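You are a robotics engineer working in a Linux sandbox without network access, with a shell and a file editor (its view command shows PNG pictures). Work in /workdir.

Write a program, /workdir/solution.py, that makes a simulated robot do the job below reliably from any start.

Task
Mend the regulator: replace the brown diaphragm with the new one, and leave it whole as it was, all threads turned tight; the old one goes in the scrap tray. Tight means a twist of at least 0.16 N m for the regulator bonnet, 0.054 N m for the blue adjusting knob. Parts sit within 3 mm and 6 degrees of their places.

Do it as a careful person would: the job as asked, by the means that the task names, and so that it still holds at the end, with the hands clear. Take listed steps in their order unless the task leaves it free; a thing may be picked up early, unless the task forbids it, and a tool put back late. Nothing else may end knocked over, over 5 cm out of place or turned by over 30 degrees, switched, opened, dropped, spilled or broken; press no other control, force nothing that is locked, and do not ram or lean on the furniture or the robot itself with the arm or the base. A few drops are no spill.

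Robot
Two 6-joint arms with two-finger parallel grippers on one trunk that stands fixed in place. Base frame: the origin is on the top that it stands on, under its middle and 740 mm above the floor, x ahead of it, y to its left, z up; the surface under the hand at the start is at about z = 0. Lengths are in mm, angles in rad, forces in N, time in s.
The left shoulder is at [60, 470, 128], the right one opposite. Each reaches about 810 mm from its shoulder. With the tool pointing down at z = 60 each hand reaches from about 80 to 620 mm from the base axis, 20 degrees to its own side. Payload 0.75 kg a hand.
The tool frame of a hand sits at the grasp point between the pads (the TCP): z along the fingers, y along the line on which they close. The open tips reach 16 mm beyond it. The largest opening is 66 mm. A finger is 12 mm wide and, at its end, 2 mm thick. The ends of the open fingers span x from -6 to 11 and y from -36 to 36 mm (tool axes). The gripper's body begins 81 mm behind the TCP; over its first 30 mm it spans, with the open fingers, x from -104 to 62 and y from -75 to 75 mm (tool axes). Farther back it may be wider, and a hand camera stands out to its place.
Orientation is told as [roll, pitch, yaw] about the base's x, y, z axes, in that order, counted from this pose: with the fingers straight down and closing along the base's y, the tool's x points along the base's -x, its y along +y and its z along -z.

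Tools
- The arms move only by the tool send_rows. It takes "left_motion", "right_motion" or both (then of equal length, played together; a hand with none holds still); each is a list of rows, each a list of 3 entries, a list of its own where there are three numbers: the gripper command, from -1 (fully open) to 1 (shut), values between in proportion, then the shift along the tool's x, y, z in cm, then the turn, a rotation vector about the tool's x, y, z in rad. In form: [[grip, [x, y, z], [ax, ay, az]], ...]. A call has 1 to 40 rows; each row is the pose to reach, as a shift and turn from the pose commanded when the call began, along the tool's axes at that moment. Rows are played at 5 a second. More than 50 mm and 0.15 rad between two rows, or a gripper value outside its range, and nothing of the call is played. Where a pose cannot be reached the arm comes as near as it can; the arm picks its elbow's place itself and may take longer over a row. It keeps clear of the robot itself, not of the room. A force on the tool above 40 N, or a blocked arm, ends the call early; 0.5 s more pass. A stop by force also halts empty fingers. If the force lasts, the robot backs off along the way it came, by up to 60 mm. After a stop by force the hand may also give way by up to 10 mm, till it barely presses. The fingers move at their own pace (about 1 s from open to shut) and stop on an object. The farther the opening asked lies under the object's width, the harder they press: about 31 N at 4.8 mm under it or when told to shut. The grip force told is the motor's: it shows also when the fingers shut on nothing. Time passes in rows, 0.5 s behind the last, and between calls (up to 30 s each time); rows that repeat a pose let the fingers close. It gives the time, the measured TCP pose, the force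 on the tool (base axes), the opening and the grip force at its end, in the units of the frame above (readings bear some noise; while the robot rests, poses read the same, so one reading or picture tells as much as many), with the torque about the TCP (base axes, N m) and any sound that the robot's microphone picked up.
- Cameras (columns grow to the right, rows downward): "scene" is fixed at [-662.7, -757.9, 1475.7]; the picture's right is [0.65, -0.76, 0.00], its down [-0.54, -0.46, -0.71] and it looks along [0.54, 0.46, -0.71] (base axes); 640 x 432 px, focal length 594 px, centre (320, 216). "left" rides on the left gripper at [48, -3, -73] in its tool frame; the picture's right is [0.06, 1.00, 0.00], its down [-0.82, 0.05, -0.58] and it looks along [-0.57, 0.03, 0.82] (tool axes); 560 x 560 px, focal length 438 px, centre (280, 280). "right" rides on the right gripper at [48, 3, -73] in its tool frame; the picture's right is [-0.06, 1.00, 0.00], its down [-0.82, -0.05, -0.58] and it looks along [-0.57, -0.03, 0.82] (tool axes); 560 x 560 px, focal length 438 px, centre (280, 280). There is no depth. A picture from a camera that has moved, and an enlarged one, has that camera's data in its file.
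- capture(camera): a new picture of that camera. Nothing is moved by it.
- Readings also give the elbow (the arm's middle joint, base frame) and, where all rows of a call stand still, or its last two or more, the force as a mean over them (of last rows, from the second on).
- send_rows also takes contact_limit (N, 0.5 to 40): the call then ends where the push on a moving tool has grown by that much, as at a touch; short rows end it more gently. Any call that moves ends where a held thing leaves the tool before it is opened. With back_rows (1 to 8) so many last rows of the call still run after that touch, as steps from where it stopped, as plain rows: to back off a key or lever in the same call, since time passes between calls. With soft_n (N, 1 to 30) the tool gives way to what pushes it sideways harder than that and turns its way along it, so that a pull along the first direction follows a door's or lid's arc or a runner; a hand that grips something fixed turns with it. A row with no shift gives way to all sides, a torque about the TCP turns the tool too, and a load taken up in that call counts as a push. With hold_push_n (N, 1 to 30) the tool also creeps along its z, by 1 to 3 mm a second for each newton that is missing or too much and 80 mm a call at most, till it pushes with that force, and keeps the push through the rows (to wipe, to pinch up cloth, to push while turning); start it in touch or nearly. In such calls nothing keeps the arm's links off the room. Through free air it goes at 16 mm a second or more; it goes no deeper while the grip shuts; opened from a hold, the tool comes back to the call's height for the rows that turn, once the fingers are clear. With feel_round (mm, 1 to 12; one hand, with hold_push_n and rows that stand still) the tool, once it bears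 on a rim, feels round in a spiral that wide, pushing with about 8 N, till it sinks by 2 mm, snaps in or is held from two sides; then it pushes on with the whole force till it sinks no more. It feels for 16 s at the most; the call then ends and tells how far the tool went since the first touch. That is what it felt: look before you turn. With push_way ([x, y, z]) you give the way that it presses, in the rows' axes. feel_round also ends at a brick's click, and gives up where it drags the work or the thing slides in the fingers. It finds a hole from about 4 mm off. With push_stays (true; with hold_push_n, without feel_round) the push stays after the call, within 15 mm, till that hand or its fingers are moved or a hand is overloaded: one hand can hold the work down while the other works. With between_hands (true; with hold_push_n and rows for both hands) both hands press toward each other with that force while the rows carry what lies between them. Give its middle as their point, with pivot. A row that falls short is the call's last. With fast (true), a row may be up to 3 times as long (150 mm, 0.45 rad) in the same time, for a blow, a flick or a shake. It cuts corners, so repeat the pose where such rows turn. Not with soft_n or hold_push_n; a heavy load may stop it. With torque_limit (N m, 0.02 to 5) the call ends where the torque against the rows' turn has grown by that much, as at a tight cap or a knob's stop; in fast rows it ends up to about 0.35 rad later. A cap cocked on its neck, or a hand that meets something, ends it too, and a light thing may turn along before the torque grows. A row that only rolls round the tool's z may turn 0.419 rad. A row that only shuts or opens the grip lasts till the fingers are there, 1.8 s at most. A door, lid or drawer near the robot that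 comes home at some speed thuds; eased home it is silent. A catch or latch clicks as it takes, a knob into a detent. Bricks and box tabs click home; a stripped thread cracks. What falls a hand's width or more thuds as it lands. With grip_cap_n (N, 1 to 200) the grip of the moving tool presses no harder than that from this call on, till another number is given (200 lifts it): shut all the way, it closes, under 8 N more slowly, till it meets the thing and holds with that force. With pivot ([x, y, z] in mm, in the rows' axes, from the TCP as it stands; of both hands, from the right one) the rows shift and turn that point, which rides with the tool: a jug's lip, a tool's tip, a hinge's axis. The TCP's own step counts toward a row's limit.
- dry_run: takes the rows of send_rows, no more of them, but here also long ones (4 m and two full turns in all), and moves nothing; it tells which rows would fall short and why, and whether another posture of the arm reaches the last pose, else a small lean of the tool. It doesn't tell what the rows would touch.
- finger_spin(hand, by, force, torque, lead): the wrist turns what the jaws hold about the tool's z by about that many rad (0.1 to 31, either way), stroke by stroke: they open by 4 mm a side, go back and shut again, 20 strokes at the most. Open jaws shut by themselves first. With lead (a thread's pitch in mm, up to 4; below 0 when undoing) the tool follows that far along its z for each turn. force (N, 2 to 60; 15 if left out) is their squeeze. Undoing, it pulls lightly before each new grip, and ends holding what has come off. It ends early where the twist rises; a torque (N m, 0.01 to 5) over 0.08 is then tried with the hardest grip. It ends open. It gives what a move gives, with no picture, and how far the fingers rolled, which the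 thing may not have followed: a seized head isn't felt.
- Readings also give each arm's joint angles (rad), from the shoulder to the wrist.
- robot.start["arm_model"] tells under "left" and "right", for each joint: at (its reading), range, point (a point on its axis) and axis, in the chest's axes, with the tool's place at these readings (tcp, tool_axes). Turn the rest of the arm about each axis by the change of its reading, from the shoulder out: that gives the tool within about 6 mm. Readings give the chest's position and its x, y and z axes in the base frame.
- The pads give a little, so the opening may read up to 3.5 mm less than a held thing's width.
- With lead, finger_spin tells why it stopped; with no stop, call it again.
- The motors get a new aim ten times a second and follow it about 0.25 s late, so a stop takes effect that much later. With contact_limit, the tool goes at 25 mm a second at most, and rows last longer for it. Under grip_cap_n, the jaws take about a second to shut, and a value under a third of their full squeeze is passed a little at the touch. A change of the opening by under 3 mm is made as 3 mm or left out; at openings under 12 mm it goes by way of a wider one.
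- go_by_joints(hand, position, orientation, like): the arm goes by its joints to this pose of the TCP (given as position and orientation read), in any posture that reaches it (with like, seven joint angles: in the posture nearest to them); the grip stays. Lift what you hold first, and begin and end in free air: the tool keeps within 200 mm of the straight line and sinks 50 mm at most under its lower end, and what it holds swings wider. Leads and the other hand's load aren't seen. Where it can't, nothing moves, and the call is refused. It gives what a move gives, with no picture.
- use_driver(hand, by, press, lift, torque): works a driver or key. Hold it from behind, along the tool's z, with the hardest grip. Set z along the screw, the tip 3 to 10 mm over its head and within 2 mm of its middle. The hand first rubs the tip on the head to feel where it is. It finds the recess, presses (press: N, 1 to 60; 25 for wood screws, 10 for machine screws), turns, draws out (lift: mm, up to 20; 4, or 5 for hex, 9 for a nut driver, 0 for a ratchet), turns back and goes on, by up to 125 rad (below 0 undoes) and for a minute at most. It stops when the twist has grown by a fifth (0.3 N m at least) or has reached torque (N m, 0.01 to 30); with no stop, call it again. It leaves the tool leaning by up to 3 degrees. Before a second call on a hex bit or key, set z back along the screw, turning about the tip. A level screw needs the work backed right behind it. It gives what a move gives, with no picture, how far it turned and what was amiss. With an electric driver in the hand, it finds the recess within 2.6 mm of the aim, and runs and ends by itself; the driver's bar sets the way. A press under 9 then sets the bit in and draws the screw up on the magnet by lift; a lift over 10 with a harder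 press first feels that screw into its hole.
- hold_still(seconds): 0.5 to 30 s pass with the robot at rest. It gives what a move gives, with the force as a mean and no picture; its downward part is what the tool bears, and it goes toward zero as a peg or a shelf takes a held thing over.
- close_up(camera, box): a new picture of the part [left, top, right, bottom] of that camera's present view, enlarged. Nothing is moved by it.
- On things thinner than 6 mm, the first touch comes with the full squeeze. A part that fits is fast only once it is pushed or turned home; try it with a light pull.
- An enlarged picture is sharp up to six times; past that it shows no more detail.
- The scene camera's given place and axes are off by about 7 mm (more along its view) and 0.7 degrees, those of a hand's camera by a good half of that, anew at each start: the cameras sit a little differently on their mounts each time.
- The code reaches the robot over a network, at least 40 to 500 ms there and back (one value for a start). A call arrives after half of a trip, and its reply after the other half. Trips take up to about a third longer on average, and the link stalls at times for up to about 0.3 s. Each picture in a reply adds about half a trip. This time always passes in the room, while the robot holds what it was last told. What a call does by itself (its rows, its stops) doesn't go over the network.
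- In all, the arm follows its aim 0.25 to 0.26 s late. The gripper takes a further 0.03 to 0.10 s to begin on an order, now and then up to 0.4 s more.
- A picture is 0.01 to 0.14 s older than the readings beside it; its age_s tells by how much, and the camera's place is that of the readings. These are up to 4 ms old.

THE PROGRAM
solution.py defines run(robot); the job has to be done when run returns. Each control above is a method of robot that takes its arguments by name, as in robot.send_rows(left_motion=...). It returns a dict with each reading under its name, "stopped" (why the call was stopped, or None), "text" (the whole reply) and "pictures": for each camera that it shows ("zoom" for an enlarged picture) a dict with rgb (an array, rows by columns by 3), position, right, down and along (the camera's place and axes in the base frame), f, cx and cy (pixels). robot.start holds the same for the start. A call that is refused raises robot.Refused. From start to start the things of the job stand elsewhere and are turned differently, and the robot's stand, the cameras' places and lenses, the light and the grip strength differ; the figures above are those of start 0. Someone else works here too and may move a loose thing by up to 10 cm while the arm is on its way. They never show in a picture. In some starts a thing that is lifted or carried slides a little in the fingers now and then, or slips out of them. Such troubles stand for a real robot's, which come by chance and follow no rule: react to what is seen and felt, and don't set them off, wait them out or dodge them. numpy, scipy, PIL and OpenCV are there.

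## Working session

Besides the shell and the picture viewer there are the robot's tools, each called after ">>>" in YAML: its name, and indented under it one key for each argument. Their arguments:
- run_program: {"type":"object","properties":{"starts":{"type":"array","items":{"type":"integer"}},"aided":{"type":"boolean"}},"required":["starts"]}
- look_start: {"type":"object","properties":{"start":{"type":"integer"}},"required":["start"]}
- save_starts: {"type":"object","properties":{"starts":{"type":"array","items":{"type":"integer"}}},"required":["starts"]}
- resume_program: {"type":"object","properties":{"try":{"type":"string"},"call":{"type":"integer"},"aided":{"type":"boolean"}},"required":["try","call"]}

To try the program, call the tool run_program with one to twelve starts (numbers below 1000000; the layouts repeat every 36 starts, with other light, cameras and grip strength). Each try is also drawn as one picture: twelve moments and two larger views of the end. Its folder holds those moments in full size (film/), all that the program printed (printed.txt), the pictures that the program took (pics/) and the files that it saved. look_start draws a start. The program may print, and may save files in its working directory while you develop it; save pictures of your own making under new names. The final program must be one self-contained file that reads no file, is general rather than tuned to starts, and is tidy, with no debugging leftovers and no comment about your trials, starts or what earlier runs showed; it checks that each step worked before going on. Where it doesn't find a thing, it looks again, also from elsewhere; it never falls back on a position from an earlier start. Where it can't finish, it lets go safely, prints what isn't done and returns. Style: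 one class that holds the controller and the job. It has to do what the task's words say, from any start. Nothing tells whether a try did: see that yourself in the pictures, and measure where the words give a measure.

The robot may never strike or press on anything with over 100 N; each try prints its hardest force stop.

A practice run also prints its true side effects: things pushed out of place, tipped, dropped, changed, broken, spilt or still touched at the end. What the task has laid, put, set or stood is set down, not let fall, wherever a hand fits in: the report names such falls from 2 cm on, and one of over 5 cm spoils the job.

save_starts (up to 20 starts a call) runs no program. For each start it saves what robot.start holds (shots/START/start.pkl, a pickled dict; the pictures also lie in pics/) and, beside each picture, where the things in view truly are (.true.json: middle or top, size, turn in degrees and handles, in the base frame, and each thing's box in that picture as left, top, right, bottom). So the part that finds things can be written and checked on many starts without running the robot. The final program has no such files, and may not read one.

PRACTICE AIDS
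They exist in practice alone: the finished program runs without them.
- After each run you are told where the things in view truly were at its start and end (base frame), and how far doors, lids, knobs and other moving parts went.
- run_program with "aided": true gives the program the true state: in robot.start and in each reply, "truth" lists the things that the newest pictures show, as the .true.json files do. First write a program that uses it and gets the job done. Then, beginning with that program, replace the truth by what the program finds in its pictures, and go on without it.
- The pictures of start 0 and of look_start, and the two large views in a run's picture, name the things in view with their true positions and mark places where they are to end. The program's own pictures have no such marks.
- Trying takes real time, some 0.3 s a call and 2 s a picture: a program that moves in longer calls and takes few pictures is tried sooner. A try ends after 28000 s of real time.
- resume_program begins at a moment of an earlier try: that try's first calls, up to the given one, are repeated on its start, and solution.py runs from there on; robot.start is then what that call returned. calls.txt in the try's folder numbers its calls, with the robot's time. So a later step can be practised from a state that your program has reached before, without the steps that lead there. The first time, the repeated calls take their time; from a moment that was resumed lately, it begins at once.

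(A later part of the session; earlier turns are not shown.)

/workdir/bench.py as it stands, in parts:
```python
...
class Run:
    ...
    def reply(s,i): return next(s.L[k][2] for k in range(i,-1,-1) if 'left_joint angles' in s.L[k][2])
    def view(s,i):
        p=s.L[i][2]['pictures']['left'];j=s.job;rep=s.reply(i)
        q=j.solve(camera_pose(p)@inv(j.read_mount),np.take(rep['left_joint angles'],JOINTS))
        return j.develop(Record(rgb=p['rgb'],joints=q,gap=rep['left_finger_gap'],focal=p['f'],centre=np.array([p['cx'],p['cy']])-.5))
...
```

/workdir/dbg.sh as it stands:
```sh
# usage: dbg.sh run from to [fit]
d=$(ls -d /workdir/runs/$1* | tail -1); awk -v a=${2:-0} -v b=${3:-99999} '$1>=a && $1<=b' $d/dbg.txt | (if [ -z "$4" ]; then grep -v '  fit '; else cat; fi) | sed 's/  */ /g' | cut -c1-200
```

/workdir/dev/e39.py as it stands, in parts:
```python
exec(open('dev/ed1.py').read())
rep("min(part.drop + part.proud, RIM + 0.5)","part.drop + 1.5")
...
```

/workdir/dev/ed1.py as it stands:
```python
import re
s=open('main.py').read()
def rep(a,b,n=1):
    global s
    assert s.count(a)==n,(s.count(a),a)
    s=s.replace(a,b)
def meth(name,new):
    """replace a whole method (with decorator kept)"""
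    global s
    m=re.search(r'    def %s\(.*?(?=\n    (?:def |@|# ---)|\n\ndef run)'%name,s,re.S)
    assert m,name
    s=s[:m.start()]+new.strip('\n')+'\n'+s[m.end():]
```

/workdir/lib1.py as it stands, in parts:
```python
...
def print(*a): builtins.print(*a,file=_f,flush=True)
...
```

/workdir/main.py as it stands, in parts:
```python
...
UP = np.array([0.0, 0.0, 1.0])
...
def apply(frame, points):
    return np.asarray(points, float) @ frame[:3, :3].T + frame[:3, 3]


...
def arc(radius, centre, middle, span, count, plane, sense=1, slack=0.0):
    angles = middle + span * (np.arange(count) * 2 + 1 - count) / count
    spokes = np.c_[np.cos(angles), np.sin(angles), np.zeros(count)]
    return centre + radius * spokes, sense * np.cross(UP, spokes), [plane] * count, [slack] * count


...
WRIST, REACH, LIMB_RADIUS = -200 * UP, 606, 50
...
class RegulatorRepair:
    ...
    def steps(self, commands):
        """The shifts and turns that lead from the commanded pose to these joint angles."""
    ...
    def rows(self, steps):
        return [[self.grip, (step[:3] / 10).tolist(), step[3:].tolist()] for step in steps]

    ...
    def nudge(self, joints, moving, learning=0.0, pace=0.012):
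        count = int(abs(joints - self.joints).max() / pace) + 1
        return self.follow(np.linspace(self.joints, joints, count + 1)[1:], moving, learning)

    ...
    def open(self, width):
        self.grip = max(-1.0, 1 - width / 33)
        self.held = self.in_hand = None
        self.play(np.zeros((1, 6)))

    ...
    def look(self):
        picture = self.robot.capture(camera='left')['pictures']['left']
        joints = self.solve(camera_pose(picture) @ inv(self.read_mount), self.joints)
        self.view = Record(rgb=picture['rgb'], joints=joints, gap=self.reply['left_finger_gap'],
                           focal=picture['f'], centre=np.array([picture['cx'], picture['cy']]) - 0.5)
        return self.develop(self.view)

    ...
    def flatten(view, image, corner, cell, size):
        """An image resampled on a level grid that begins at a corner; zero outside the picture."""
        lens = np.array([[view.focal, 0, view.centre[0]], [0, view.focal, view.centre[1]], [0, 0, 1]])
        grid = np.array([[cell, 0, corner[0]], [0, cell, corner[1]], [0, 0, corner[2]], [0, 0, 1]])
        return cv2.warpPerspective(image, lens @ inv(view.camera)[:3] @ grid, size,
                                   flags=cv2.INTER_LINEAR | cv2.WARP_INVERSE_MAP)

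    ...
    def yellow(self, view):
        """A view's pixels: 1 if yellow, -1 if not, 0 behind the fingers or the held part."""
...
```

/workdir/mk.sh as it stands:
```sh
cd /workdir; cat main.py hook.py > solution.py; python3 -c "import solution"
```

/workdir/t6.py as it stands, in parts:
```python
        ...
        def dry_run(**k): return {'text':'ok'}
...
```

View /workdir/runs/039_start66/film.png

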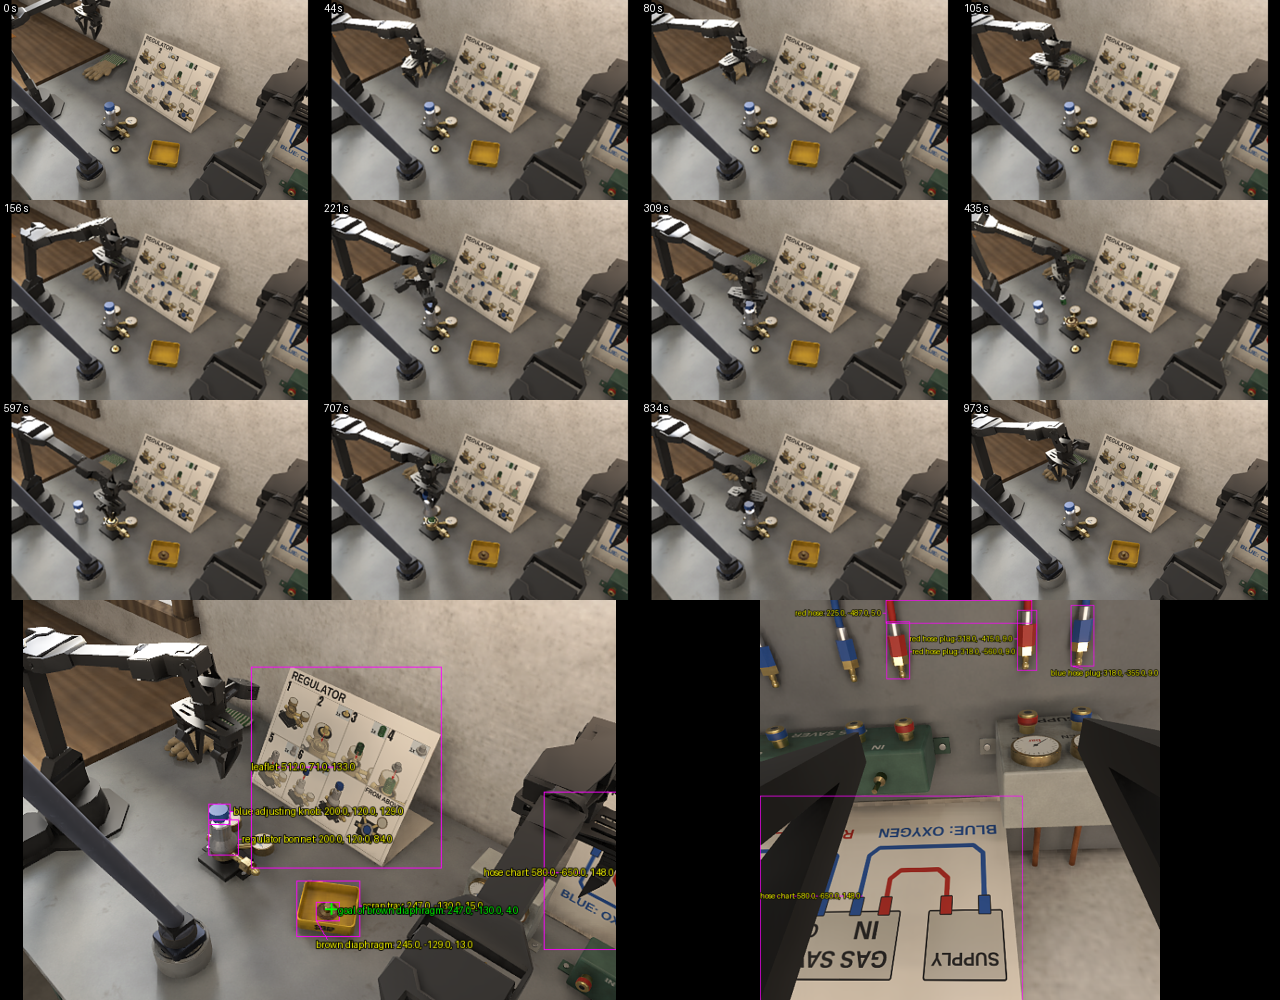

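```bash
cd /workdir && sh dbg.sh 039_start71 225 302 | cut -c1-170 | grep -v "site\|admits"
```

```text
 225 seated new diaphragm <[203.3 221.5 56.5] t0.1 y1> -> True 
 225 detect view new diaphragm <[203.3 221.6 58.7] t1.4 y1> 40 -> <[203.3 221.5 57. ] t0.0 y0> 
 225 < release -> <[203.3 221.5 57. ] t0.0 y0> 
 225 seated new diaphragm <[203.3 221.5 57. ] t0.0 y0> -> True 
 225 < install -> True 
 225 < bring -> None 
 225 > bring spring g t=523.0
 225 > pick spring t=523.0
 227 !! None every row is in reach
 227 choose -> <[250.9 532.9 24.2] t0.0 y18> 
 228 move -> True n=1 at <[203.6 220.2 126.9] t1.2 y1> err [-0.2 0.2 1.1] F[1.4, -0.9, -6.5]
 230 move -> True n=2 at <[252.7 528.5 128.5] t1.3 y18> err [-1.9 4.5 -0.5] F[-6.2, -4.0, -3.2]
 231 move -> True n=1 at <[251.7 531.1 79.6] t0.8 y19> err [-0.8 1.9 0.5] F[0.4, 0.9, 5.1]
 232 detect view spring <[250.8 532.9 0.2] t0.2 y20> 40 -> <[250.7 532.8 0.4] t0.3 y20> 
 233 settle -> True n=1 at <[251.3 531.3 79. ] t0.8 y18> err [-0.5 1.5 1.4] F[2.6, 0.5, -3.0]
 234 move -> True n=1 at <[251.1 529.5 26.1] t0.5 y18> err [-0.3 3.3 0.3] F[1.4, -0.7, 4.7]
 239 settle -> True n=5 at <[250.8 532.7 24.8] t0.0 y18> err [ 0. 0. -0.5] F[3.0, 0.7, -2.3]
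 240 detect view spring <[250.7 532.8 0.4] t0.3 y20> 40 -> <[250.9 532.9 0.3] t0.2 y20> 
 241 TRUE green spring [249.0, 531.0, 16.0] tilt 0 [0.0, 32.0]
 241 shut 18 -> None gap 24.4 force 16.1
 243 TRUE green spring [250.0, 530.0, 30.0] tilt 0 [14.0, 46.0]
 243 TRUE spring button [250.0, 530.0, 50.0] tilt 0 [40.0, 60.0]
 243 move -> True n=1 at <[252.4 532.5 39.3] t0.6 y19> err [-1.1 0.5 -2.1] F[0.8, 1.2, -9.7]
 243 < pick -> True 
 244 inspect -> True in_hand [ 0.32 0.38 24.93] axis [-0.2 -0.4] place <[252.2 533. 14.5] t0.4 y19>
 244 > install spring t=556.2
 245 TRUE green spring [249.0, 531.0, 135.0] tilt 1 [119.0, 151.0]
 245 TRUE spring button [249.0, 530.0, 155.0] tilt 1 [145.0, 165.0]
 245 move -> True n=1 at <[251.4 533.2 144.3] t0.9 y19> err [ 1. -0.7 0.5] F[1.6, -0.7, -7.2]
 246 TRUE green spring [219.0, 330.0, 135.0] tilt 1 [119.0, 152.0]
 246 TRUE spring button [219.0, 330.0, 155.0] tilt 1 [145.0, 166.0]
 247 TRUE green spring [202.0, 221.0, 136.0] tilt 1 [120.0, 152.0]
 247 TRUE spring button [201.0, 221.0, 156.0] tilt 1 [146.0, 166.0]
 247 move -> True n=2 at <[205. 221.8 144.9] t0.8 y1> err [-2.1 -0.3 -0.2] F[-3.1, 7.6, -5.3]
 248 TRUE green spring [201.0, 220.0, 111.0] tilt 0 [95.0, 127.0]
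 248 TRUE spring button [201.0, 220.0, 131.0] tilt 0 [121.0, 141.0]
 248 move -> True n=1 at <[204.9 221.1 120.2] t0.6 y1> err [-2. 0.3 -0.4] F[1.1, -0.4, 4.3]
 249 TRUE green spring [201.0, 221.0, 110.0] tilt 0 [94.0, 126.0]
 249 TRUE spring button [201.0, 220.0, 130.0] tilt 0 [120.0, 140.0]
 249 inspect -> True in_hand [ 0.35 0.38 24.94] axis [-0.3 -0.4] place <[204.3 222.1 94.7] t0.6 y1>
 250 TRUE green spring [201.0, 220.0, 98.0] tilt 1 [81.0, 114.0]
 250 TRUE spring button [201.0, 220.0, 118.0] tilt 1 [107.0, 128.0]
 250 move -> True n=1 at <[204.4 221.2 106.8] t1.1 y0> err [-1. -0.3 -0.5] F[0.5, -0.6, 4.8]
 251 TRUE green spring [200.0, 220.0, 95.0] tilt 1 [79.0, 111.0]
 251 TRUE spring button [200.0, 220.0, 115.0] tilt 1 [105.0, 125.0]
 251 settle -> True n=1 at <[203.9 221.1 104.3] t0.5 y1> err [-0.5 -0.1 -1.1] F[-1.7, 4.0, 0.3]
 251 align 75 0.70 -> False 
 252 TRUE green spring [201.0, 220.0, 95.0] tilt 0 [79.0, 111.0]
 252 TRUE spring button [200.0, 220.0, 115.0] tilt 0 [105.0, 125.0]
 252 inspect -> True in_hand [ 0.3 0.44 24.94] axis [-0.2 -0.5] place <[204. 221.8 78.9] t0.2 y1>
 252 align 75 0.70 -> True 
 253 TRUE green spring [201.0, 220.0, 93.0] tilt 0 [77.0, 109.0]
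 253 TRUE spring button [201.0, 220.0, 113.0] tilt 0 [103.0, 123.0]
 254 TRUE green spring [202.0, 220.0, 90.0] tilt 0 [74.0, 106.0]
 254 TRUE spring button [202.0, 220.0, 110.0] tilt 0 [100.0, 120.0]
 255 TRUE green spring [201.0, 220.0, 88.0] tilt 1 [71.0, 104.0]
 255 TRUE spring button [201.0, 220.0, 108.0] tilt 1 [97.0, 118.0]
 256 TRUE green spring [201.0, 221.0, 87.0] tilt 1 [71.0, 103.0]
 256 TRUE spring button [201.0, 220.0, 107.0] tilt 1 [97.0, 117.0]
 256 creep 71.13 [ 0.3 0.44 24.94] -> True n=4 at <[204.9 221.5 95.8] t0.9 y0> F[-2.2, 4.3, -0.5]
 257 inspect -> True in_hand [ 0.33 0.33 24.95] axis [-0.3 -0.4] place <[204.6 222.4 71. ] t1.3 y1>
 258 TRUE green spring [201.0, 220.0, 81.0] tilt 0 [65.0, 97.0]
 258 TRUE spring button [201.0, 220.0, 101.0] tilt 0 [91.0, 111.0]
 259 TRUE green spring [202.0, 220.0, 81.0] tilt 0 [65.0, 97.0]
 259 TRUE spring button [202.0, 220.0, 101.0] tilt 0 [91.0, 111.0]
 260 TRUE green spring [201.0, 220.0, 81.0] tilt 0 [65.0, 97.0]
 260 TRUE spring button [201.0, 220.0, 101.0] tilt 0 [91.0, 111.0]
 260 settle -> True n=3 at <[204.6 220.9 89.8] t0.0 y1> err [-0.7 -0. 0.3] F[3.3, -3.9, -2.7]
 260 align 62 0.70 -> False 
 261 inspect -> True in_hand [ 0.33 0.35 24.88] axis [-0.2 -0.4] place <[204.2 221.3 65.2] t0.4 y1>
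 261 align 62 0.70 -> True 
 262 TRUE green spring [201.0, 220.0, 79.0] tilt 0 [63.0, 95.0]
 262 TRUE spring button [201.0, 220.0, 99.0] tilt 0 [89.0, 109.0]
 263 TRUE green spring [202.0, 220.0, 78.0] tilt 0 [62.0, 94.0]
 263 TRUE spring button [202.0, 220.0, 98.0] tilt 0 [88.0, 108.0]
 265 TRUE green spring [202.0, 220.0, 77.0] tilt 1 [61.0, 93.0]
 265 TRUE spring button [202.0, 220.0, 97.0] tilt 1 [87.0, 107.0]
 265 creep 61.15 [ 0.33 0.35 24.88] -> True n=4 at <[205.3 221.4 86. ] t0.5 y1> F[-3.6, 4.5, 4.3]
 266 inspect -> True in_hand [ 0.23 0.45 24.91] axis [-0.1 -0.5] place <[205. 222. 61.] t1.1 y1>
 266 > release spring t=594.0
 267 TRUE new diaphragm [201.0, 220.0, 66.0] tilt 0 [57.0, 75.0]
 268 TRUE green spring [202.0, 220.0, 77.0] tilt 0 [61.0, 93.0]
 268 TRUE spring button [202.0, 220.0, 97.0] tilt 0 [87.0, 107.0]
 269 move -> True n=1 at <[207.1 220.6 144.3] t1.2 y1> err [-1.3 0.4 -0.1] F[1.3, -1.8, -6.2]
 270 seated spring <[204.9 221.6 61.6] t0.4 y1> -> False 
 270 detect view spring <[205.1 222.1 61.1] t1.1 y1> 40 -> <[204.9 221.6 61.6] t0.4 y1> 
 270 < release -> <[204.9 221.6 61.6] t0.4 y1> 
 270 seated spring <[204.9 221.6 61.6] t0.4 y1> -> False 
 270 < install -> False 
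 270 > pick spring t=600.8
 272 !! None every row is in reach
 272 choose -> <[204.9 221.5 85.6] t0.0 y1> 
 273 move -> True n=1 at <[204.1 221.2 141.3] t0.1 y1> err [0.8 0.4 0.3] F[5.5, -8.3, 1.8]
 274 seated spring <[205. 221.8 61.1] t0.4 y1> -> False 
 274 detect view spring <[204.9 221.6 61.6] t0.4 y1> 40 -> <[205. 221.8 61.1] t0.4 y1> 
 274 settle -> True n=0 at <[204.1 221.2 141.3] t0.1 y1> err [ 0.9 0.5 -0.2] F[5.5, -8.3, 1.8]
 275 move -> True n=1 at <[205.1 221.6 87.4] t0.1 y1> err [-0.1 0. -0.3] F[0.6, -1.9, 5.4]
 276 settle -> True n=1 at <[205.1 222.3 86.2] t0.1 y1> err [-0.1 -0.6 -1.1] F[-1.4, 2.7, 2.2]
 277 seated spring <[205.3 221.9 61.3] t0.2 y1> -> False 
 277 detect view spring <[205. 221.8 61.1] t0.4 y1> 40 -> <[205.3 221.9 61.3] t0.2 y1> 
 278 TRUE new diaphragm [200.0, 221.0, 66.0] tilt 0 [57.0, 75.0]
 278 TRUE green spring [201.0, 221.0, 77.0] tilt 0 [61.0, 93.0]
 278 TRUE spring button [202.0, 221.0, 97.0] tilt 0 [87.0, 107.0]
 278 shut 18 -> None gap 24.6 force 16.1
 280 TRUE green spring [201.0, 221.0, 94.0] tilt 0 [78.0, 110.0]
 280 TRUE spring button [201.0, 221.0, 114.0] tilt 0 [104.0, 124.0]
 280 move -> True n=1 at <[205.5 222.4 102.6] t0.6 y1> err [-0.1 -0.2 0.8] F[0.9, 0.2, -7.8]
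 280 < pick -> True 
 281 TRUE spring button [202.0, 221.0, 114.0] tilt 0 [104.0, 124.0]
 281 inspect -> True in_hand [ 0.83 0.41 24.21] axis [-0.1 -0.2] place <[204.7 223.2 78.7] t0.8 y1>
 281 > install spring t=615.3
 282 TRUE green spring [201.0, 222.0, 109.0] tilt 0 [93.0, 125.0]
 282 TRUE spring button [201.0, 221.0, 129.0] tilt 0 [119.0, 139.0]
 282 move -> True n=1 at <[205.5 222.5 117.1] t0.7 y1> err [ 0. -0.1 0.3] F[0.3, -1.3, -7.8]
 283 TRUE green spring [199.0, 220.0, 111.0] tilt 1 [94.0, 127.0]
 283 TRUE spring button [199.0, 221.0, 131.0] tilt 1 [120.0, 141.0]
 283 move -> True n=1 at <[203.3 221.5 119.2] t0.4 y1> err [ 0.2 -0.2 -0.1] F[5.7, -9.2, 0.8]
 284 inspect -> True in_hand [ 0.81 0.44 24.28] axis [-0.2 -0.2] place <[202.5 221.7 94.6] t0.1 y1>
 285 TRUE green spring [199.0, 220.0, 96.0] tilt 1 [80.0, 113.0]
 285 TRUE spring button [199.0, 220.0, 116.0] tilt 1 [106.0, 127.0]
 285 move -> True n=1 at <[203.6 221.4 104.7] t0.5 y0> err [ 0.4 -0.8 0.5] F[0.5, -0.7, 4.9]
 286 TRUE green spring [201.0, 219.0, 94.0] tilt 1 [78.0, 110.0]
 286 TRUE spring button [201.0, 219.0, 114.0] tilt 1 [104.0, 124.0]
 287 TRUE green spring [200.0, 219.0, 94.0] tilt 1 [78.0, 110.0]
 287 TRUE spring button [200.0, 219.0, 114.0] tilt 1 [104.0, 124.0]
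 287 settle -> True n=2 at <[204.3 220.1 102.3] t0.7 y1> err [-0.3 0.6 -0.1] F[0.0, -1.2, -2.8]
 287 align 75 0.70 -> False 
 288 inspect -> True in_hand [ 0.79 0.43 24.25] axis [-0.1 -0.2] place <[203.6 220.4 78.1] t0.4 y1>
 288 align 75 0.70 -> True 
 289 TRUE green spring [201.0, 219.0, 93.0] tilt 1 [77.0, 109.0]
 289 TRUE spring button [200.0, 219.0, 113.0] tilt 1 [103.0, 123.0]
 290 TRUE green spring [201.0, 219.0, 91.0] tilt 0 [75.0, 107.0]
 290 TRUE spring button [201.0, 219.0, 111.0] tilt 0 [101.0, 121.0]
 291 TRUE green spring [201.0, 220.0, 88.0] tilt 0 [71.0, 104.0]
 291 TRUE spring button [201.0, 220.0, 108.0] tilt 0 [97.0, 118.0]
 292 TRUE green spring [201.0, 220.0, 87.0] tilt 1 [70.0, 103.0]
 292 TRUE spring button [201.0, 220.0, 107.0] tilt 1 [96.0, 117.0]
 292 creep 71.16 [ 0.79 0.43 24.25] -> True n=4 at <[204.7 220.8 95.1] t0.8 y0> F[-2.5, 3.4, 1.2]
 293 inspect -> True in_hand [ 0.82 0.37 24.26] axis [-0.2 -0.2] place <[203.8 221.5 70.8] t0.9 y1>
 294 TRUE new diaphragm [201.0, 220.0, 66.0] tilt 0 [57.0, 75.0]
 294 TRUE green spring [200.0, 220.0, 81.0] tilt 0 [65.0, 97.0]
 294 TRUE spring button [200.0, 220.0, 101.0] tilt 0 [91.0, 111.0]
 294 settle -> True n=1 at <[204.2 221. 89.2] t0.2 y1> err [-0.1 -0.3 0.1] F[3.2, -5.1, 1.5]
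 294 align 62 0.70 -> False 
 295 inspect -> True in_hand [ 0.81 0.44 24.26] axis [-0.2 -0.2] place <[203.5 221.8 65.1] t0.3 y1>
 295 align 62 0.70 -> True 
 296 TRUE green spring [200.0, 221.0, 78.0] tilt 0 [62.0, 94.0]
 296 TRUE spring button [200.0, 221.0, 98.0] tilt 0 [88.0, 108.0]
 297 TRUE green spring [200.0, 221.0, 77.0] tilt 0 [61.0, 94.0]
 297 TRUE spring button [200.0, 221.0, 97.0] tilt 0 [87.0, 108.0]
 297 creep 61.24 [ 0.81 0.44 24.26] -> True n=2 at <[204.6 221.7 85.8] t0.7 y0> F[-1.6, 2.7, 2.7]
 298 inspect -> True in_hand [ 0.73 0.42 24.27] axis [-0.1 -0.2] place <[203.7 222.3 61.7] t0.8 y0>
 298 > release spring t=636.6
 299 TRUE green spring [201.0, 221.0, 77.0] tilt 1 [61.0, 93.0]
 299 TRUE spring button [201.0, 221.0, 97.0] tilt 1 [87.0, 107.0]
 300 TRUE green spring [201.0, 221.0, 77.0] tilt 0 [61.0, 93.0]
 300 TRUE spring button [201.0, 221.0, 97.0] tilt 0 [87.0, 107.0]
 301 move -> True n=1 at <[206. 222.1 143.6] t0.6 y0> err [-0.2 -0.2 0.1] F[1.0, -1.4, -6.8]
 302 seated spring <[204.2 222.7 61.3] t0.2 y1> -> True 
 302 detect view spring <[203.8 222.4 61.5] t0.9 y0> 40 -> <[204.2 222.7 61.2] t0.0 y0> 
 302 < release -> <[204.2 222.7 61.2] t0.0 y0> 
 302 seated spring <[204.2 222.7 61.2] t0.0 y0> -> True 
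 302 < install -> True 
 302 < bring -> None 
 302 > close_bonnet t=643.5
 302 > bring bonnet g t=643.5
 302 > pick bonnet t=643.5
```

```bash
cd /workdir && awk 'length>100{print FILENAME": "FNR": "length": "$0}' main.py; python3 - <<'E'
import re,ast
s=open('/workdir/main.py').read()
names=set(re.findall(r'\b[A-Z][A-Z_]+\b',s))
for n in sorted(names):
    if len(re.findall(r'\b'+n+r'\b',s))<2: print('unused const',n)
for n in re.findall(r'def (\w+)',s):
    if len(re.findall(r'\b'+n+r'\b',s))<2: print('unused fn',n)
for n in set(re.findall(r'self\.(\w+)',s)):
    if len(re.findall(r'\b'+n+r'\b',s))<2: print('once',n)
E
python3 -m pyflakes main.py 2>&1 | head
```

```text
main.py: 158: 103:     button = [arc(13.25, 36.1 * UP, near, 2.0, 20, 'any'), arc(7.5, 46.1 * UP, near, np.pi, 24, 'any')]
main.py: 366: 102:         return 'fall short' not in self.robot.dry_run(left_motion=self.rows(self.steps(path)))['text']
main.py: 486: 102:             moved = self.nudge(np.where(change, self.joints + change, start), change != 0, pace=0.005)
main.py: 544: 107:         return np.r_[np.linspace(self.shoulder + (span + bend) / 2, wrist, 8), apply(tool, [0.65 * WRIST])]
main.py: 587: 101:                            focal=picture['f'], centre=np.array([picture['cx'], picture['cy']]) - 0.5)
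main.py: 598: 126:             any=0.4 * (red + green + blue), dark=-0.6 * (red + green), white=blue, blue=-warmth, green=2 * green - red - blue,
main.py: 618: 102:         lens = np.array([[view.focal, 0, view.centre[0]], [0, view.focal, view.centre[1]], [0, 0, 1]])
main.py: 738: 102:             length = cv2.boxFilter(edge, -1, (43, 1), normalize=False, borderType=cv2.BORDER_CONSTANT)
main.py: 1137: 104:         flat = self.flatten(self.view, self.yellow(self.view), spot[:3, 3] - [34, 34, 0], 2.0, (35, 35))
unused const INTER_LINEAR
unused const WARP_INVERSE_MAP
unused fn __init__
python3.13: No module named pyflakes
```

```bash
cd /workdir && python3 - <<'E'
exec(open('dev/ed1.py').read())
rep("""    button = [arc(13.25, 36.1 * UP, near, 2.0, 20, 'any'), arc(7.5, 46.1 * UP, near, np.pi, 24, 'any')]
""","""    button = [arc(13.25, 36.1 * UP, near, 2.0, 20, 'any'),
              arc(7.5, 46.1 * UP, near, np.pi, 24, 'any')]
""")
rep("""        return 'fall short' not in self.robot.dry_run(left_motion=self.rows(self.steps(path)))['text']
""","""        verdict = self.robot.dry_run(left_motion=self.rows(self.steps(path)))
        return 'fall short' not in verdict['text']
""")
rep("""            moved = self.nudge(np.where(change, self.joints + change, start), change != 0, pace=0.005)
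""","""            target = np.where(change, self.joints + change, start)
            moved = self.nudge(target, change != 0, pace=0.005)
""")
rep("""        return np.r_[np.linspace(self.shoulder + (span + bend) / 2, wrist, 8), apply(tool, [0.65 * WRIST])]
""","""        elbow = self.shoulder + (span + bend) / 2
        return np.r_[np.linspace(elbow, wrist, 8), apply(tool, [0.65 * WRIST])]
""")
rep("""        self.view = Record(rgb=picture['rgb'], joints=joints, gap=self.reply['left_finger_gap'],
                           focal=picture['f'], centre=np.array([picture['cx'], picture['cy']]) - 0.5)
""","""        centre = np.array([picture['cx'], picture['cy']]) - 0.5
        self.view = Record(rgb=picture['rgb'], focal=picture['f'], centre=centre, joints=joints,
                           gap=self.reply['left_finger_gap'])
""")
rep("""            any=0.4 * (red + green + blue), dark=-0.6 * (red + green), white=blue, blue=-warmth, green=2 * green - red - blue,
            black=-0.6 * (red + green) - 1.5 * warmth, brown=rust, pale=-rust,
            brass=2 * np.minimum(warmth, 0.3) + 0.3 * red,
""","""            any=0.4 * (red + green + blue), dark=-0.6 * (red + green), white=blue, blue=-warmth,
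            green=2 * green - red - blue, black=-0.6 * (red + green) - 1.5 * warmth,
            brown=rust, pale=-rust, brass=2 * np.minimum(warmth, 0.3) + 0.3 * red,
""")
rep("""        lens = np.array([[view.focal, 0, view.centre[0]], [0, view.focal, view.centre[1]], [0, 0, 1]])
""","""        lens = np.c_[view.focal * np.eye(3, 2), [*view.centre, 1]]
""")
rep("""            length = cv2.boxFilter(edge, -1, (43, 1), normalize=False, borderType=cv2.BORDER_CONSTANT)
""","""            length = cv2.filter2D(edge, -1, np.ones((1, 43)), borderType=cv2.BORDER_CONSTANT)
""")
rep("""        flat = self.flatten(self.view, self.yellow(self.view), spot[:3, 3] - [34, 34, 0], 2.0, (35, 35))
""","""        corner = spot[:3, 3] - [34, 34, 0]
        flat = self.flatten(self.view, self.yellow(self.view), corner, 2.0, (35, 35))
""")
open('main.py','w').write(s)
E
sh mk.sh; awk 'length>100{print FILENAME": "FNR": "length": "$0}' main.py; python3 - <<'E'
import numpy as np,cv2
e=np.random.randint(-1,2,(170,101))*1.0
a=cv2.boxFilter(e,-1,(43,1),normalize=False,borderType=cv2.BORDER_CONSTANT);b=cv2.filter2D(e,-1,np.ones((1,43)),borderType=cv2.BORDER_CONSTANT)
print(abs(a-b).max())
print(np.c_[438*np.eye(3,2),[*np.array([279.5,279.5]),1]])
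E
```

```text
0.0
[[438.    0.  279.5]
 [  0.  438.  279.5]
 [  0.    0.    1. ]]
```

>>> run_program:
  starts: [72,73,75,76,77,78,80,81,82]
  aided: true

```text
start 72: the program ran to its end; ended at 687 s after 331 calls; force stops 0; side effects: none; picture: runs/040_start72/film.png
truly, at the start (base frame, mm): new diaphragm middle [216.0, 168.0, 9.0], turned -62.0 degrees; regulator bonnet middle [200.0, 320.0, 84.0], turned -90.0 degrees; blue adjusting knob middle [200.0, 320.0, 129.0], turned -90.0 degrees; scrap tray top [198.0, 29.0, 4.0], turned -55.0 degrees; red hose plug middle [318.0, -360.0, 9.0], turned -90.0 degrees; hose chart middle [580.0, -450.0, 148.0], turned -90.0 degrees; leaflet middle [476.0, 249.0, 133.0], turned -101.0 degrees; red hose middle [225.0, -287.0, 5.0]; red hose plug middle [318.0, -215.0, 9.0], turned -90.0 degrees; blue hose plug middle [318.0, -155.0, 9.0], turned -90.0 degrees
truly, at the end (base frame, mm): new diaphragm middle [200.0, 320.0, 66.0], turned -1.0 degrees; regulator bonnet middle [257.0, 504.0, 32.0], turned -36.0 degrees; blue adjusting knob middle [257.0, 504.0, 80.0], turned -40.0 degrees; brown diaphragm middle [201.0, 26.0, 13.0], turned 152.0 degrees; scrap tray top [198.0, 29.0, 4.0], turned -55.0 degrees; scrap tray middle [198.0, 29.0, 15.0], turned -55.0 degrees; red hose plug middle [318.0, -360.0, 9.0], turned -90.0 degrees; hose chart middle [580.0, -450.0, 148.0], turned -90.0 degrees; leaflet middle [476.0, 249.0, 133.0], turned -101.0 degrees; red hose middle [225.0, -287.0, 5.0]; red hose plug middle [318.0, -215.0, 9.0], turned -90.0 degrees; blue hose plug middle [318.0, -155.0, 9.0], turned -90.0 degrees
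Stopped: the spring could not be put in its place. Not done: put back the spring; put back and tighten the bonnet; tighten the knob.
calls 332 t 687.2 cpu 22

start 73: the program ran to its end; ended at 852 s after 433 calls; force stops 0; side effects: none; picture: runs/040_start73/film.png
truly, at the start (base frame, mm): new diaphragm middle [147.0, 52.0, 9.0], turned -131.0 degrees; regulator bonnet middle [250.0, 70.0, 84.0], turned -90.0 degrees; blue adjusting knob middle [250.0, 70.0, 129.0], turned -90.0 degrees; scrap tray top [314.0, -83.0, 4.0], turned -82.0 degrees; scrap tray middle [314.0, -83.0, 15.0], turned -82.0 degrees; leaflet middle [513.0, 117.0, 133.0], turned -95.0 degrees; blue hose plug middle [368.0, -405.0, 9.0], turned -90.0 degrees; work gloves middle [518.0, 476.0, 13.0], turned -170.0 degrees
truly, at the end (base frame, mm): regulator bonnet middle [250.0, 70.0, 84.0], turned -89.0 degrees; blue adjusting knob middle [250.0, 70.0, 129.0], turned -89.0 degrees; brown diaphragm middle [314.0, -83.0, 13.0], turned 160.0 degrees; scrap tray top [314.0, -83.0, 4.0], turned -82.0 degrees; red hose middle [275.0, -537.0, 5.0]; red hose plug middle [368.0, -465.0, 9.0], turned -90.0 degrees; blue hose plug middle [368.0, -405.0, 9.0], turned -90.0 degrees; scrap tray middle [314.0, -83.0, 15.0], turned -82.0 degrees; leaflet middle [513.0, 117.0, 133.0], turned -95.0 degrees; red hose plug middle [368.0, -610.0, 9.0], turned -90.0 degrees
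The regulator is mended.
calls 434 t 851.9 cpu 21

start 75: the program ran to its end; ended at 843 s after 408 calls; force stops 0; side effects: none; picture: runs/040_start75/film.png
truly, at the start (base frame, mm): new diaphragm middle [278.0, 164.0, 9.0], turned 160.0 degrees; regulator bonnet middle [250.0, 270.0, 84.0], turned -90.0 degrees; blue adjusting knob middle [250.0, 270.0, 129.0], turned -90.0 degrees; scrap tray top [223.0, -16.0, 4.0], turned 138.0 degrees; red hose plug middle [368.0, -410.0, 9.0], turned -90.0 degrees; red hose middle [275.0, -337.0, 5.0]; red hose plug middle [368.0, -265.0, 9.0], turned -90.0 degrees; leaflet middle [491.0, 175.0, 133.0], turned -74.0 degrees; hose chart middle [630.0, -500.0, 148.0], turned -90.0 degrees
truly, at the end (base frame, mm): regulator bonnet middle [250.0, 270.0, 84.0], turned -7.0 degrees; blue adjusting knob middle [250.0, 270.0, 129.0], turned -7.0 degrees; brown diaphragm middle [227.0, -17.0, 13.0], turned -168.0 degrees; scrap tray top [223.0, -16.0, 4.0], turned 138.0 degrees; leaflet middle [491.0, 175.0, 133.0], turned -74.0 degrees; red hose plug middle [368.0, -410.0, 9.0], turned -90.0 degrees; red hose middle [275.0, -337.0, 5.0]; scrap tray middle [223.0, -16.0, 15.0], turned 138.0 degrees; red hose plug middle [368.0, -265.0, 9.0], turned -90.0 degrees; hose chart middle [630.0, -500.0, 148.0], turned -90.0 degrees
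The regulator is mended.
calls 409 t 842.7 cpu 18

start 76: the program ran to its end; ended at 791 s after 410 calls; force stops 0; side effects: none; picture: runs/040_start76/film.png
truly, at the start (base frame, mm): new diaphragm middle [342.0, -29.0, 9.0], turned 39.0 degrees; regulator bonnet middle [300.0, 120.0, 84.0], turned -90.0 degrees; blue adjusting knob middle [300.0, 120.0, 129.0], turned -90.0 degrees; scrap tray top [218.0, -81.0, 4.0], turned -68.0 degrees; scrap tray middle [218.0, -81.0, 15.0], turned -68.0 degrees; leaflet middle [629.0, 160.0, 133.0], turned -90.0 degrees; blue hose plug middle [418.0, -355.0, 9.0], turned -90.0 degrees; work gloves middle [568.0, 526.0, 13.0], turned -170.0 degrees
truly, at the end (base frame, mm): regulator bonnet middle [300.0, 120.0, 84.0], turned -116.0 degrees; blue adjusting knob middle [300.0, 120.0, 129.0], turned -116.0 degrees; brown diaphragm middle [220.0, -86.0, 13.0], turned 81.0 degrees; scrap tray top [218.0, -81.0, 4.0], turned -68.0 degrees; red hose middle [325.0, -487.0, 5.0]; red hose plug middle [418.0, -415.0, 9.0], turned -90.0 degrees; red hose plug middle [418.0, -560.0, 9.0], turned -90.0 degrees; blue hose plug middle [418.0, -355.0, 9.0], turned -90.0 degrees; scrap tray middle [218.0, -81.0, 15.0], turned -68.0 degrees; leaflet middle [629.0, 160.0, 133.0], turned -90.0 degrees
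The regulator is mended.
calls 411 t 790.6 cpu 20

start 77: the program ran to its end; ended at 867 s after 459 calls; force stops 0; side effects: none; picture: runs/040_start77/film.png
truly, at the start (base frame, mm): new diaphragm middle [134.0, 163.0, 9.0], turned 92.0 degrees; regulator bonnet middle [250.0, 270.0, 84.0], turned -90.0 degrees; blue adjusting knob middle [250.0, 270.0, 129.0], turned -90.0 degrees; scrap tray top [264.0, 97.0, 4.0], turned -148.0 degrees; red hose plug middle [368.0, -410.0, 9.0], turned -90.0 degrees; red hose middle [275.0, -337.0, 5.0]; red hose plug middle [368.0, -265.0, 9.0], turned -90.0 degrees; hose chart middle [630.0, -500.0, 148.0], turned -90.0 degrees; leaflet middle [530.0, 190.0, 133.0], turned -81.0 degrees
truly, at the end (base frame, mm): regulator bonnet middle [250.0, 270.0, 84.0], turned -40.0 degrees; blue adjusting knob middle [250.0, 270.0, 129.0], turned -40.0 degrees; brown diaphragm middle [268.0, 99.0, 13.0], turned 162.0 degrees; scrap tray top [264.0, 97.0, 4.0], turned -148.0 degrees; scrap tray middle [264.0, 97.0, 15.0], turned -148.0 degrees; red hose plug middle [368.0, -410.0, 9.0], turned -90.0 degrees; leaflet middle [530.0, 190.0, 133.0], turned -81.0 degrees; red hose middle [275.0, -337.0, 5.0]; red hose plug middle [368.0, -265.0, 9.0], turned -90.0 degrees; hose chart middle [630.0, -500.0, 148.0], turned -90.0 degrees
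The regulator is mended.
calls 460 t 866.5 cpu 22

start 78: the program ran to its end; ended at 890 s after 422 calls; force stops 0; side effects: none; picture: runs/040_start78/film.png
truly, at the start (base frame, mm): new diaphragm middle [266.0, 45.0, 9.0], turned -83.0 degrees; regulator bonnet middle [250.0, 270.0, 84.0], turned -90.0 degrees; blue adjusting knob middle [250.0, 270.0, 129.0], turned -90.0 degrees; red hose plug middle [368.0, -410.0, 9.0], turned -90.0 degrees; leaflet middle [462.0, 173.0, 133.0], turned -86.0 degrees; red hose middle [275.0, -337.0, 5.0]; work gloves middle [518.0, 676.0, 13.0], turned -170.0 degrees; red hose plug middle [368.0, -265.0, 9.0], turned -90.0 degrees; hose chart middle [630.0, -500.0, 148.0], turned -90.0 degrees; blue hose plug middle [368.0, -205.0, 9.0], turned -90.0 degrees
truly, at the end (base frame, mm): regulator bonnet middle [250.0, 270.0, 84.0], turned -26.0 degrees; blue adjusting knob middle [250.0, 270.0, 129.0], turned -26.0 degrees; brown diaphragm middle [56.0, 127.0, 13.0], turned 46.0 degrees; leaflet middle [462.0, 173.0, 133.0], turned -86.0 degrees; red hose plug middle [368.0, -410.0, 9.0], turned -90.0 degrees; red hose middle [275.0, -337.0, 5.0]; scrap tray middle [51.0, 131.0, 15.0], turned -118.0 degrees; red hose plug middle [368.0, -265.0, 9.0], turned -90.0 degrees; hose chart middle [630.0, -500.0, 148.0], turned -90.0 degrees; blue hose plug middle [368.0, -205.0, 9.0], turned -90.0 degrees
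The regulator is mended.
calls 423 t 889.4 cpu 18

start 80: the program ran to its end; ended at 559 s after 252 calls; force stops 0; side effects: none; picture: runs/040_start80/film.png
truly, at the start (base frame, mm): new diaphragm middle [332.0, 93.0, 9.0], turned -124.0 degrees; regulator bonnet middle [300.0, 270.0, 84.0], turned -90.0 degrees; blue adjusting knob middle [300.0, 270.0, 129.0], turned -90.0 degrees; scrap tray top [214.0, 51.0, 4.0], turned -91.0 degrees; red hose plug middle [418.0, -410.0, 9.0], turned -90.0 degrees; red hose middle [325.0, -337.0, 5.0]; leaflet middle [545.0, 211.0, 133.0], turned -101.0 degrees; red hose plug middle [418.0, -265.0, 9.0], turned -90.0 degrees; blue hose plug middle [418.0, -205.0, 9.0], turned -90.0 degrees; hose chart middle [680.0, -500.0, 148.0], turned -90.0 degrees
truly, at the end (base frame, mm): new diaphragm middle [332.0, 93.0, 9.0], turned -124.0 degrees; green spring middle [300.0, 270.0, 77.0], turned -87.0 degrees; spring button middle [270.0, 418.0, 10.0], turned -131.0 degrees; regulator bonnet middle [149.0, 239.0, 32.0], turned -118.0 degrees; blue adjusting knob middle [149.0, 239.0, 80.0], turned -122.0 degrees; brown diaphragm middle [300.0, 270.0, 66.0], turned -89.0 degrees; scrap tray top [214.0, 51.0, 4.0], turned -91.0 degrees; scrap tray middle [214.0, 51.0, 15.0], turned -91.0 degrees; red hose plug middle [418.0, -410.0, 9.0], turned -90.0 degrees; red hose middle [325.0, -337.0, 5.0]; red hose plug middle [418.0, -265.0, 9.0], turned -90.0 degrees; blue hose plug middle [418.0, -205.0, 9.0], turned -90.0 degrees; hose chart middle [680.0, -500.0, 148.0], turned -90.0 degrees; leaflet middle [545.0, 211.0, 133.0], turned -101.0 degrees
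Stopped: the spring could not be put in its place. Not done: take out the spring; scrap the brown diaphragm; fit the new diaphragm; put back the spring; put back and tighten the bonnet; tighten the knob.
calls 253 t 558.6 cpu 19

start 81: the program ran to its end; ended at 824 s after 441 calls; force stops 0; side effects: none; picture: runs/040_start81/film.png
truly, at the start (base frame, mm): new diaphragm middle [152.0, -41.0, 9.0], turned 156.0 degrees; regulator bonnet middle [200.0, 120.0, 84.0], turned -90.0 degrees; blue adjusting knob middle [200.0, 120.0, 129.0], turned -90.0 degrees; scrap tray top [141.0, -166.0, 4.0], turned -29.0 degrees; leaflet middle [413.0, 178.0, 133.0], turned -86.0 degrees; scrap tray middle [141.0, -166.0, 15.0], turned -29.0 degrees; work gloves middle [468.0, 526.0, 13.0], turned -170.0 degrees; blue hose plug middle [318.0, -355.0, 9.0], turned -90.0 degrees
truly, at the end (base frame, mm): regulator bonnet middle [200.0, 120.0, 84.0], turned 48.0 degrees; blue adjusting knob middle [200.0, 120.0, 129.0], turned 48.0 degrees; brown diaphragm middle [142.0, -171.0, 13.0], turned 136.0 degrees; scrap tray top [141.0, -166.0, 4.0], turned -29.0 degrees; leaflet middle [413.0, 178.0, 133.0], turned -86.0 degrees; red hose plug middle [318.0, -415.0, 9.0], turned -90.0 degrees; red hose middle [225.0, -487.0, 5.0]; red hose plug middle [318.0, -560.0, 9.0], turned -90.0 degrees; blue hose plug middle [318.0, -355.0, 9.0], turned -90.0 degrees; scrap tray middle [141.0, -166.0, 15.0], turned -29.0 degrees; hose chart middle [580.0, -650.0, 148.0], turned -90.0 degrees
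The regulator is mended.
calls 442 t 824.3 cpu 20

start 82: the program ran to its end; ended at 726 s after 389 calls; force stops 0; side effects: none; picture: runs/040_start82/film.png
truly, at the start (base frame, mm): new diaphragm middle [148.0, 179.0, 9.0], turned 34.0 degrees; regulator bonnet middle [250.0, 170.0, 84.0], turned -90.0 degrees; blue adjusting knob middle [250.0, 170.0, 129.0], turned -90.0 degrees; scrap tray top [298.0, -147.0, 4.0], turned -107.0 degrees; red hose middle [275.0, -437.0, 5.0]; red hose plug middle [368.0, -510.0, 9.0], turned -90.0 degrees; red hose plug middle [368.0, -365.0, 9.0], turned -90.0 degrees; work gloves middle [518.0, 576.0, 13.0], turned -170.0 degrees; leaflet middle [439.0, 195.0, 133.0], turned -99.0 degrees; blue hose plug middle [368.0, -305.0, 9.0], turned -90.0 degrees; hose chart middle [630.0, -600.0, 148.0], turned -90.0 degrees
truly, at the end (base frame, mm): regulator bonnet middle [250.0, 170.0, 84.0], turned -51.0 degrees; blue adjusting knob middle [250.0, 170.0, 129.0], turned -51.0 degrees; brown diaphragm middle [299.0, -151.0, 13.0], turned 171.0 degrees; scrap tray top [298.0, -147.0, 4.0], turned -107.0 degrees; leaflet middle [439.0, 195.0, 133.0], turned -99.0 degrees; red hose middle [275.0, -437.0, 5.0]; red hose plug middle [368.0, -510.0, 9.0], turned -90.0 degrees; red hose plug middle [368.0, -365.0, 9.0], turned -90.0 degrees; blue hose plug middle [368.0, -305.0, 9.0], turned -90.0 degrees; scrap tray middle [298.0, -147.0, 15.0], turned -107.0 degrees; hose chart middle [630.0, -600.0, 148.0], turned -90.0 degrees
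The regulator is mended.
calls 390 t 725.5 cpu 17
```

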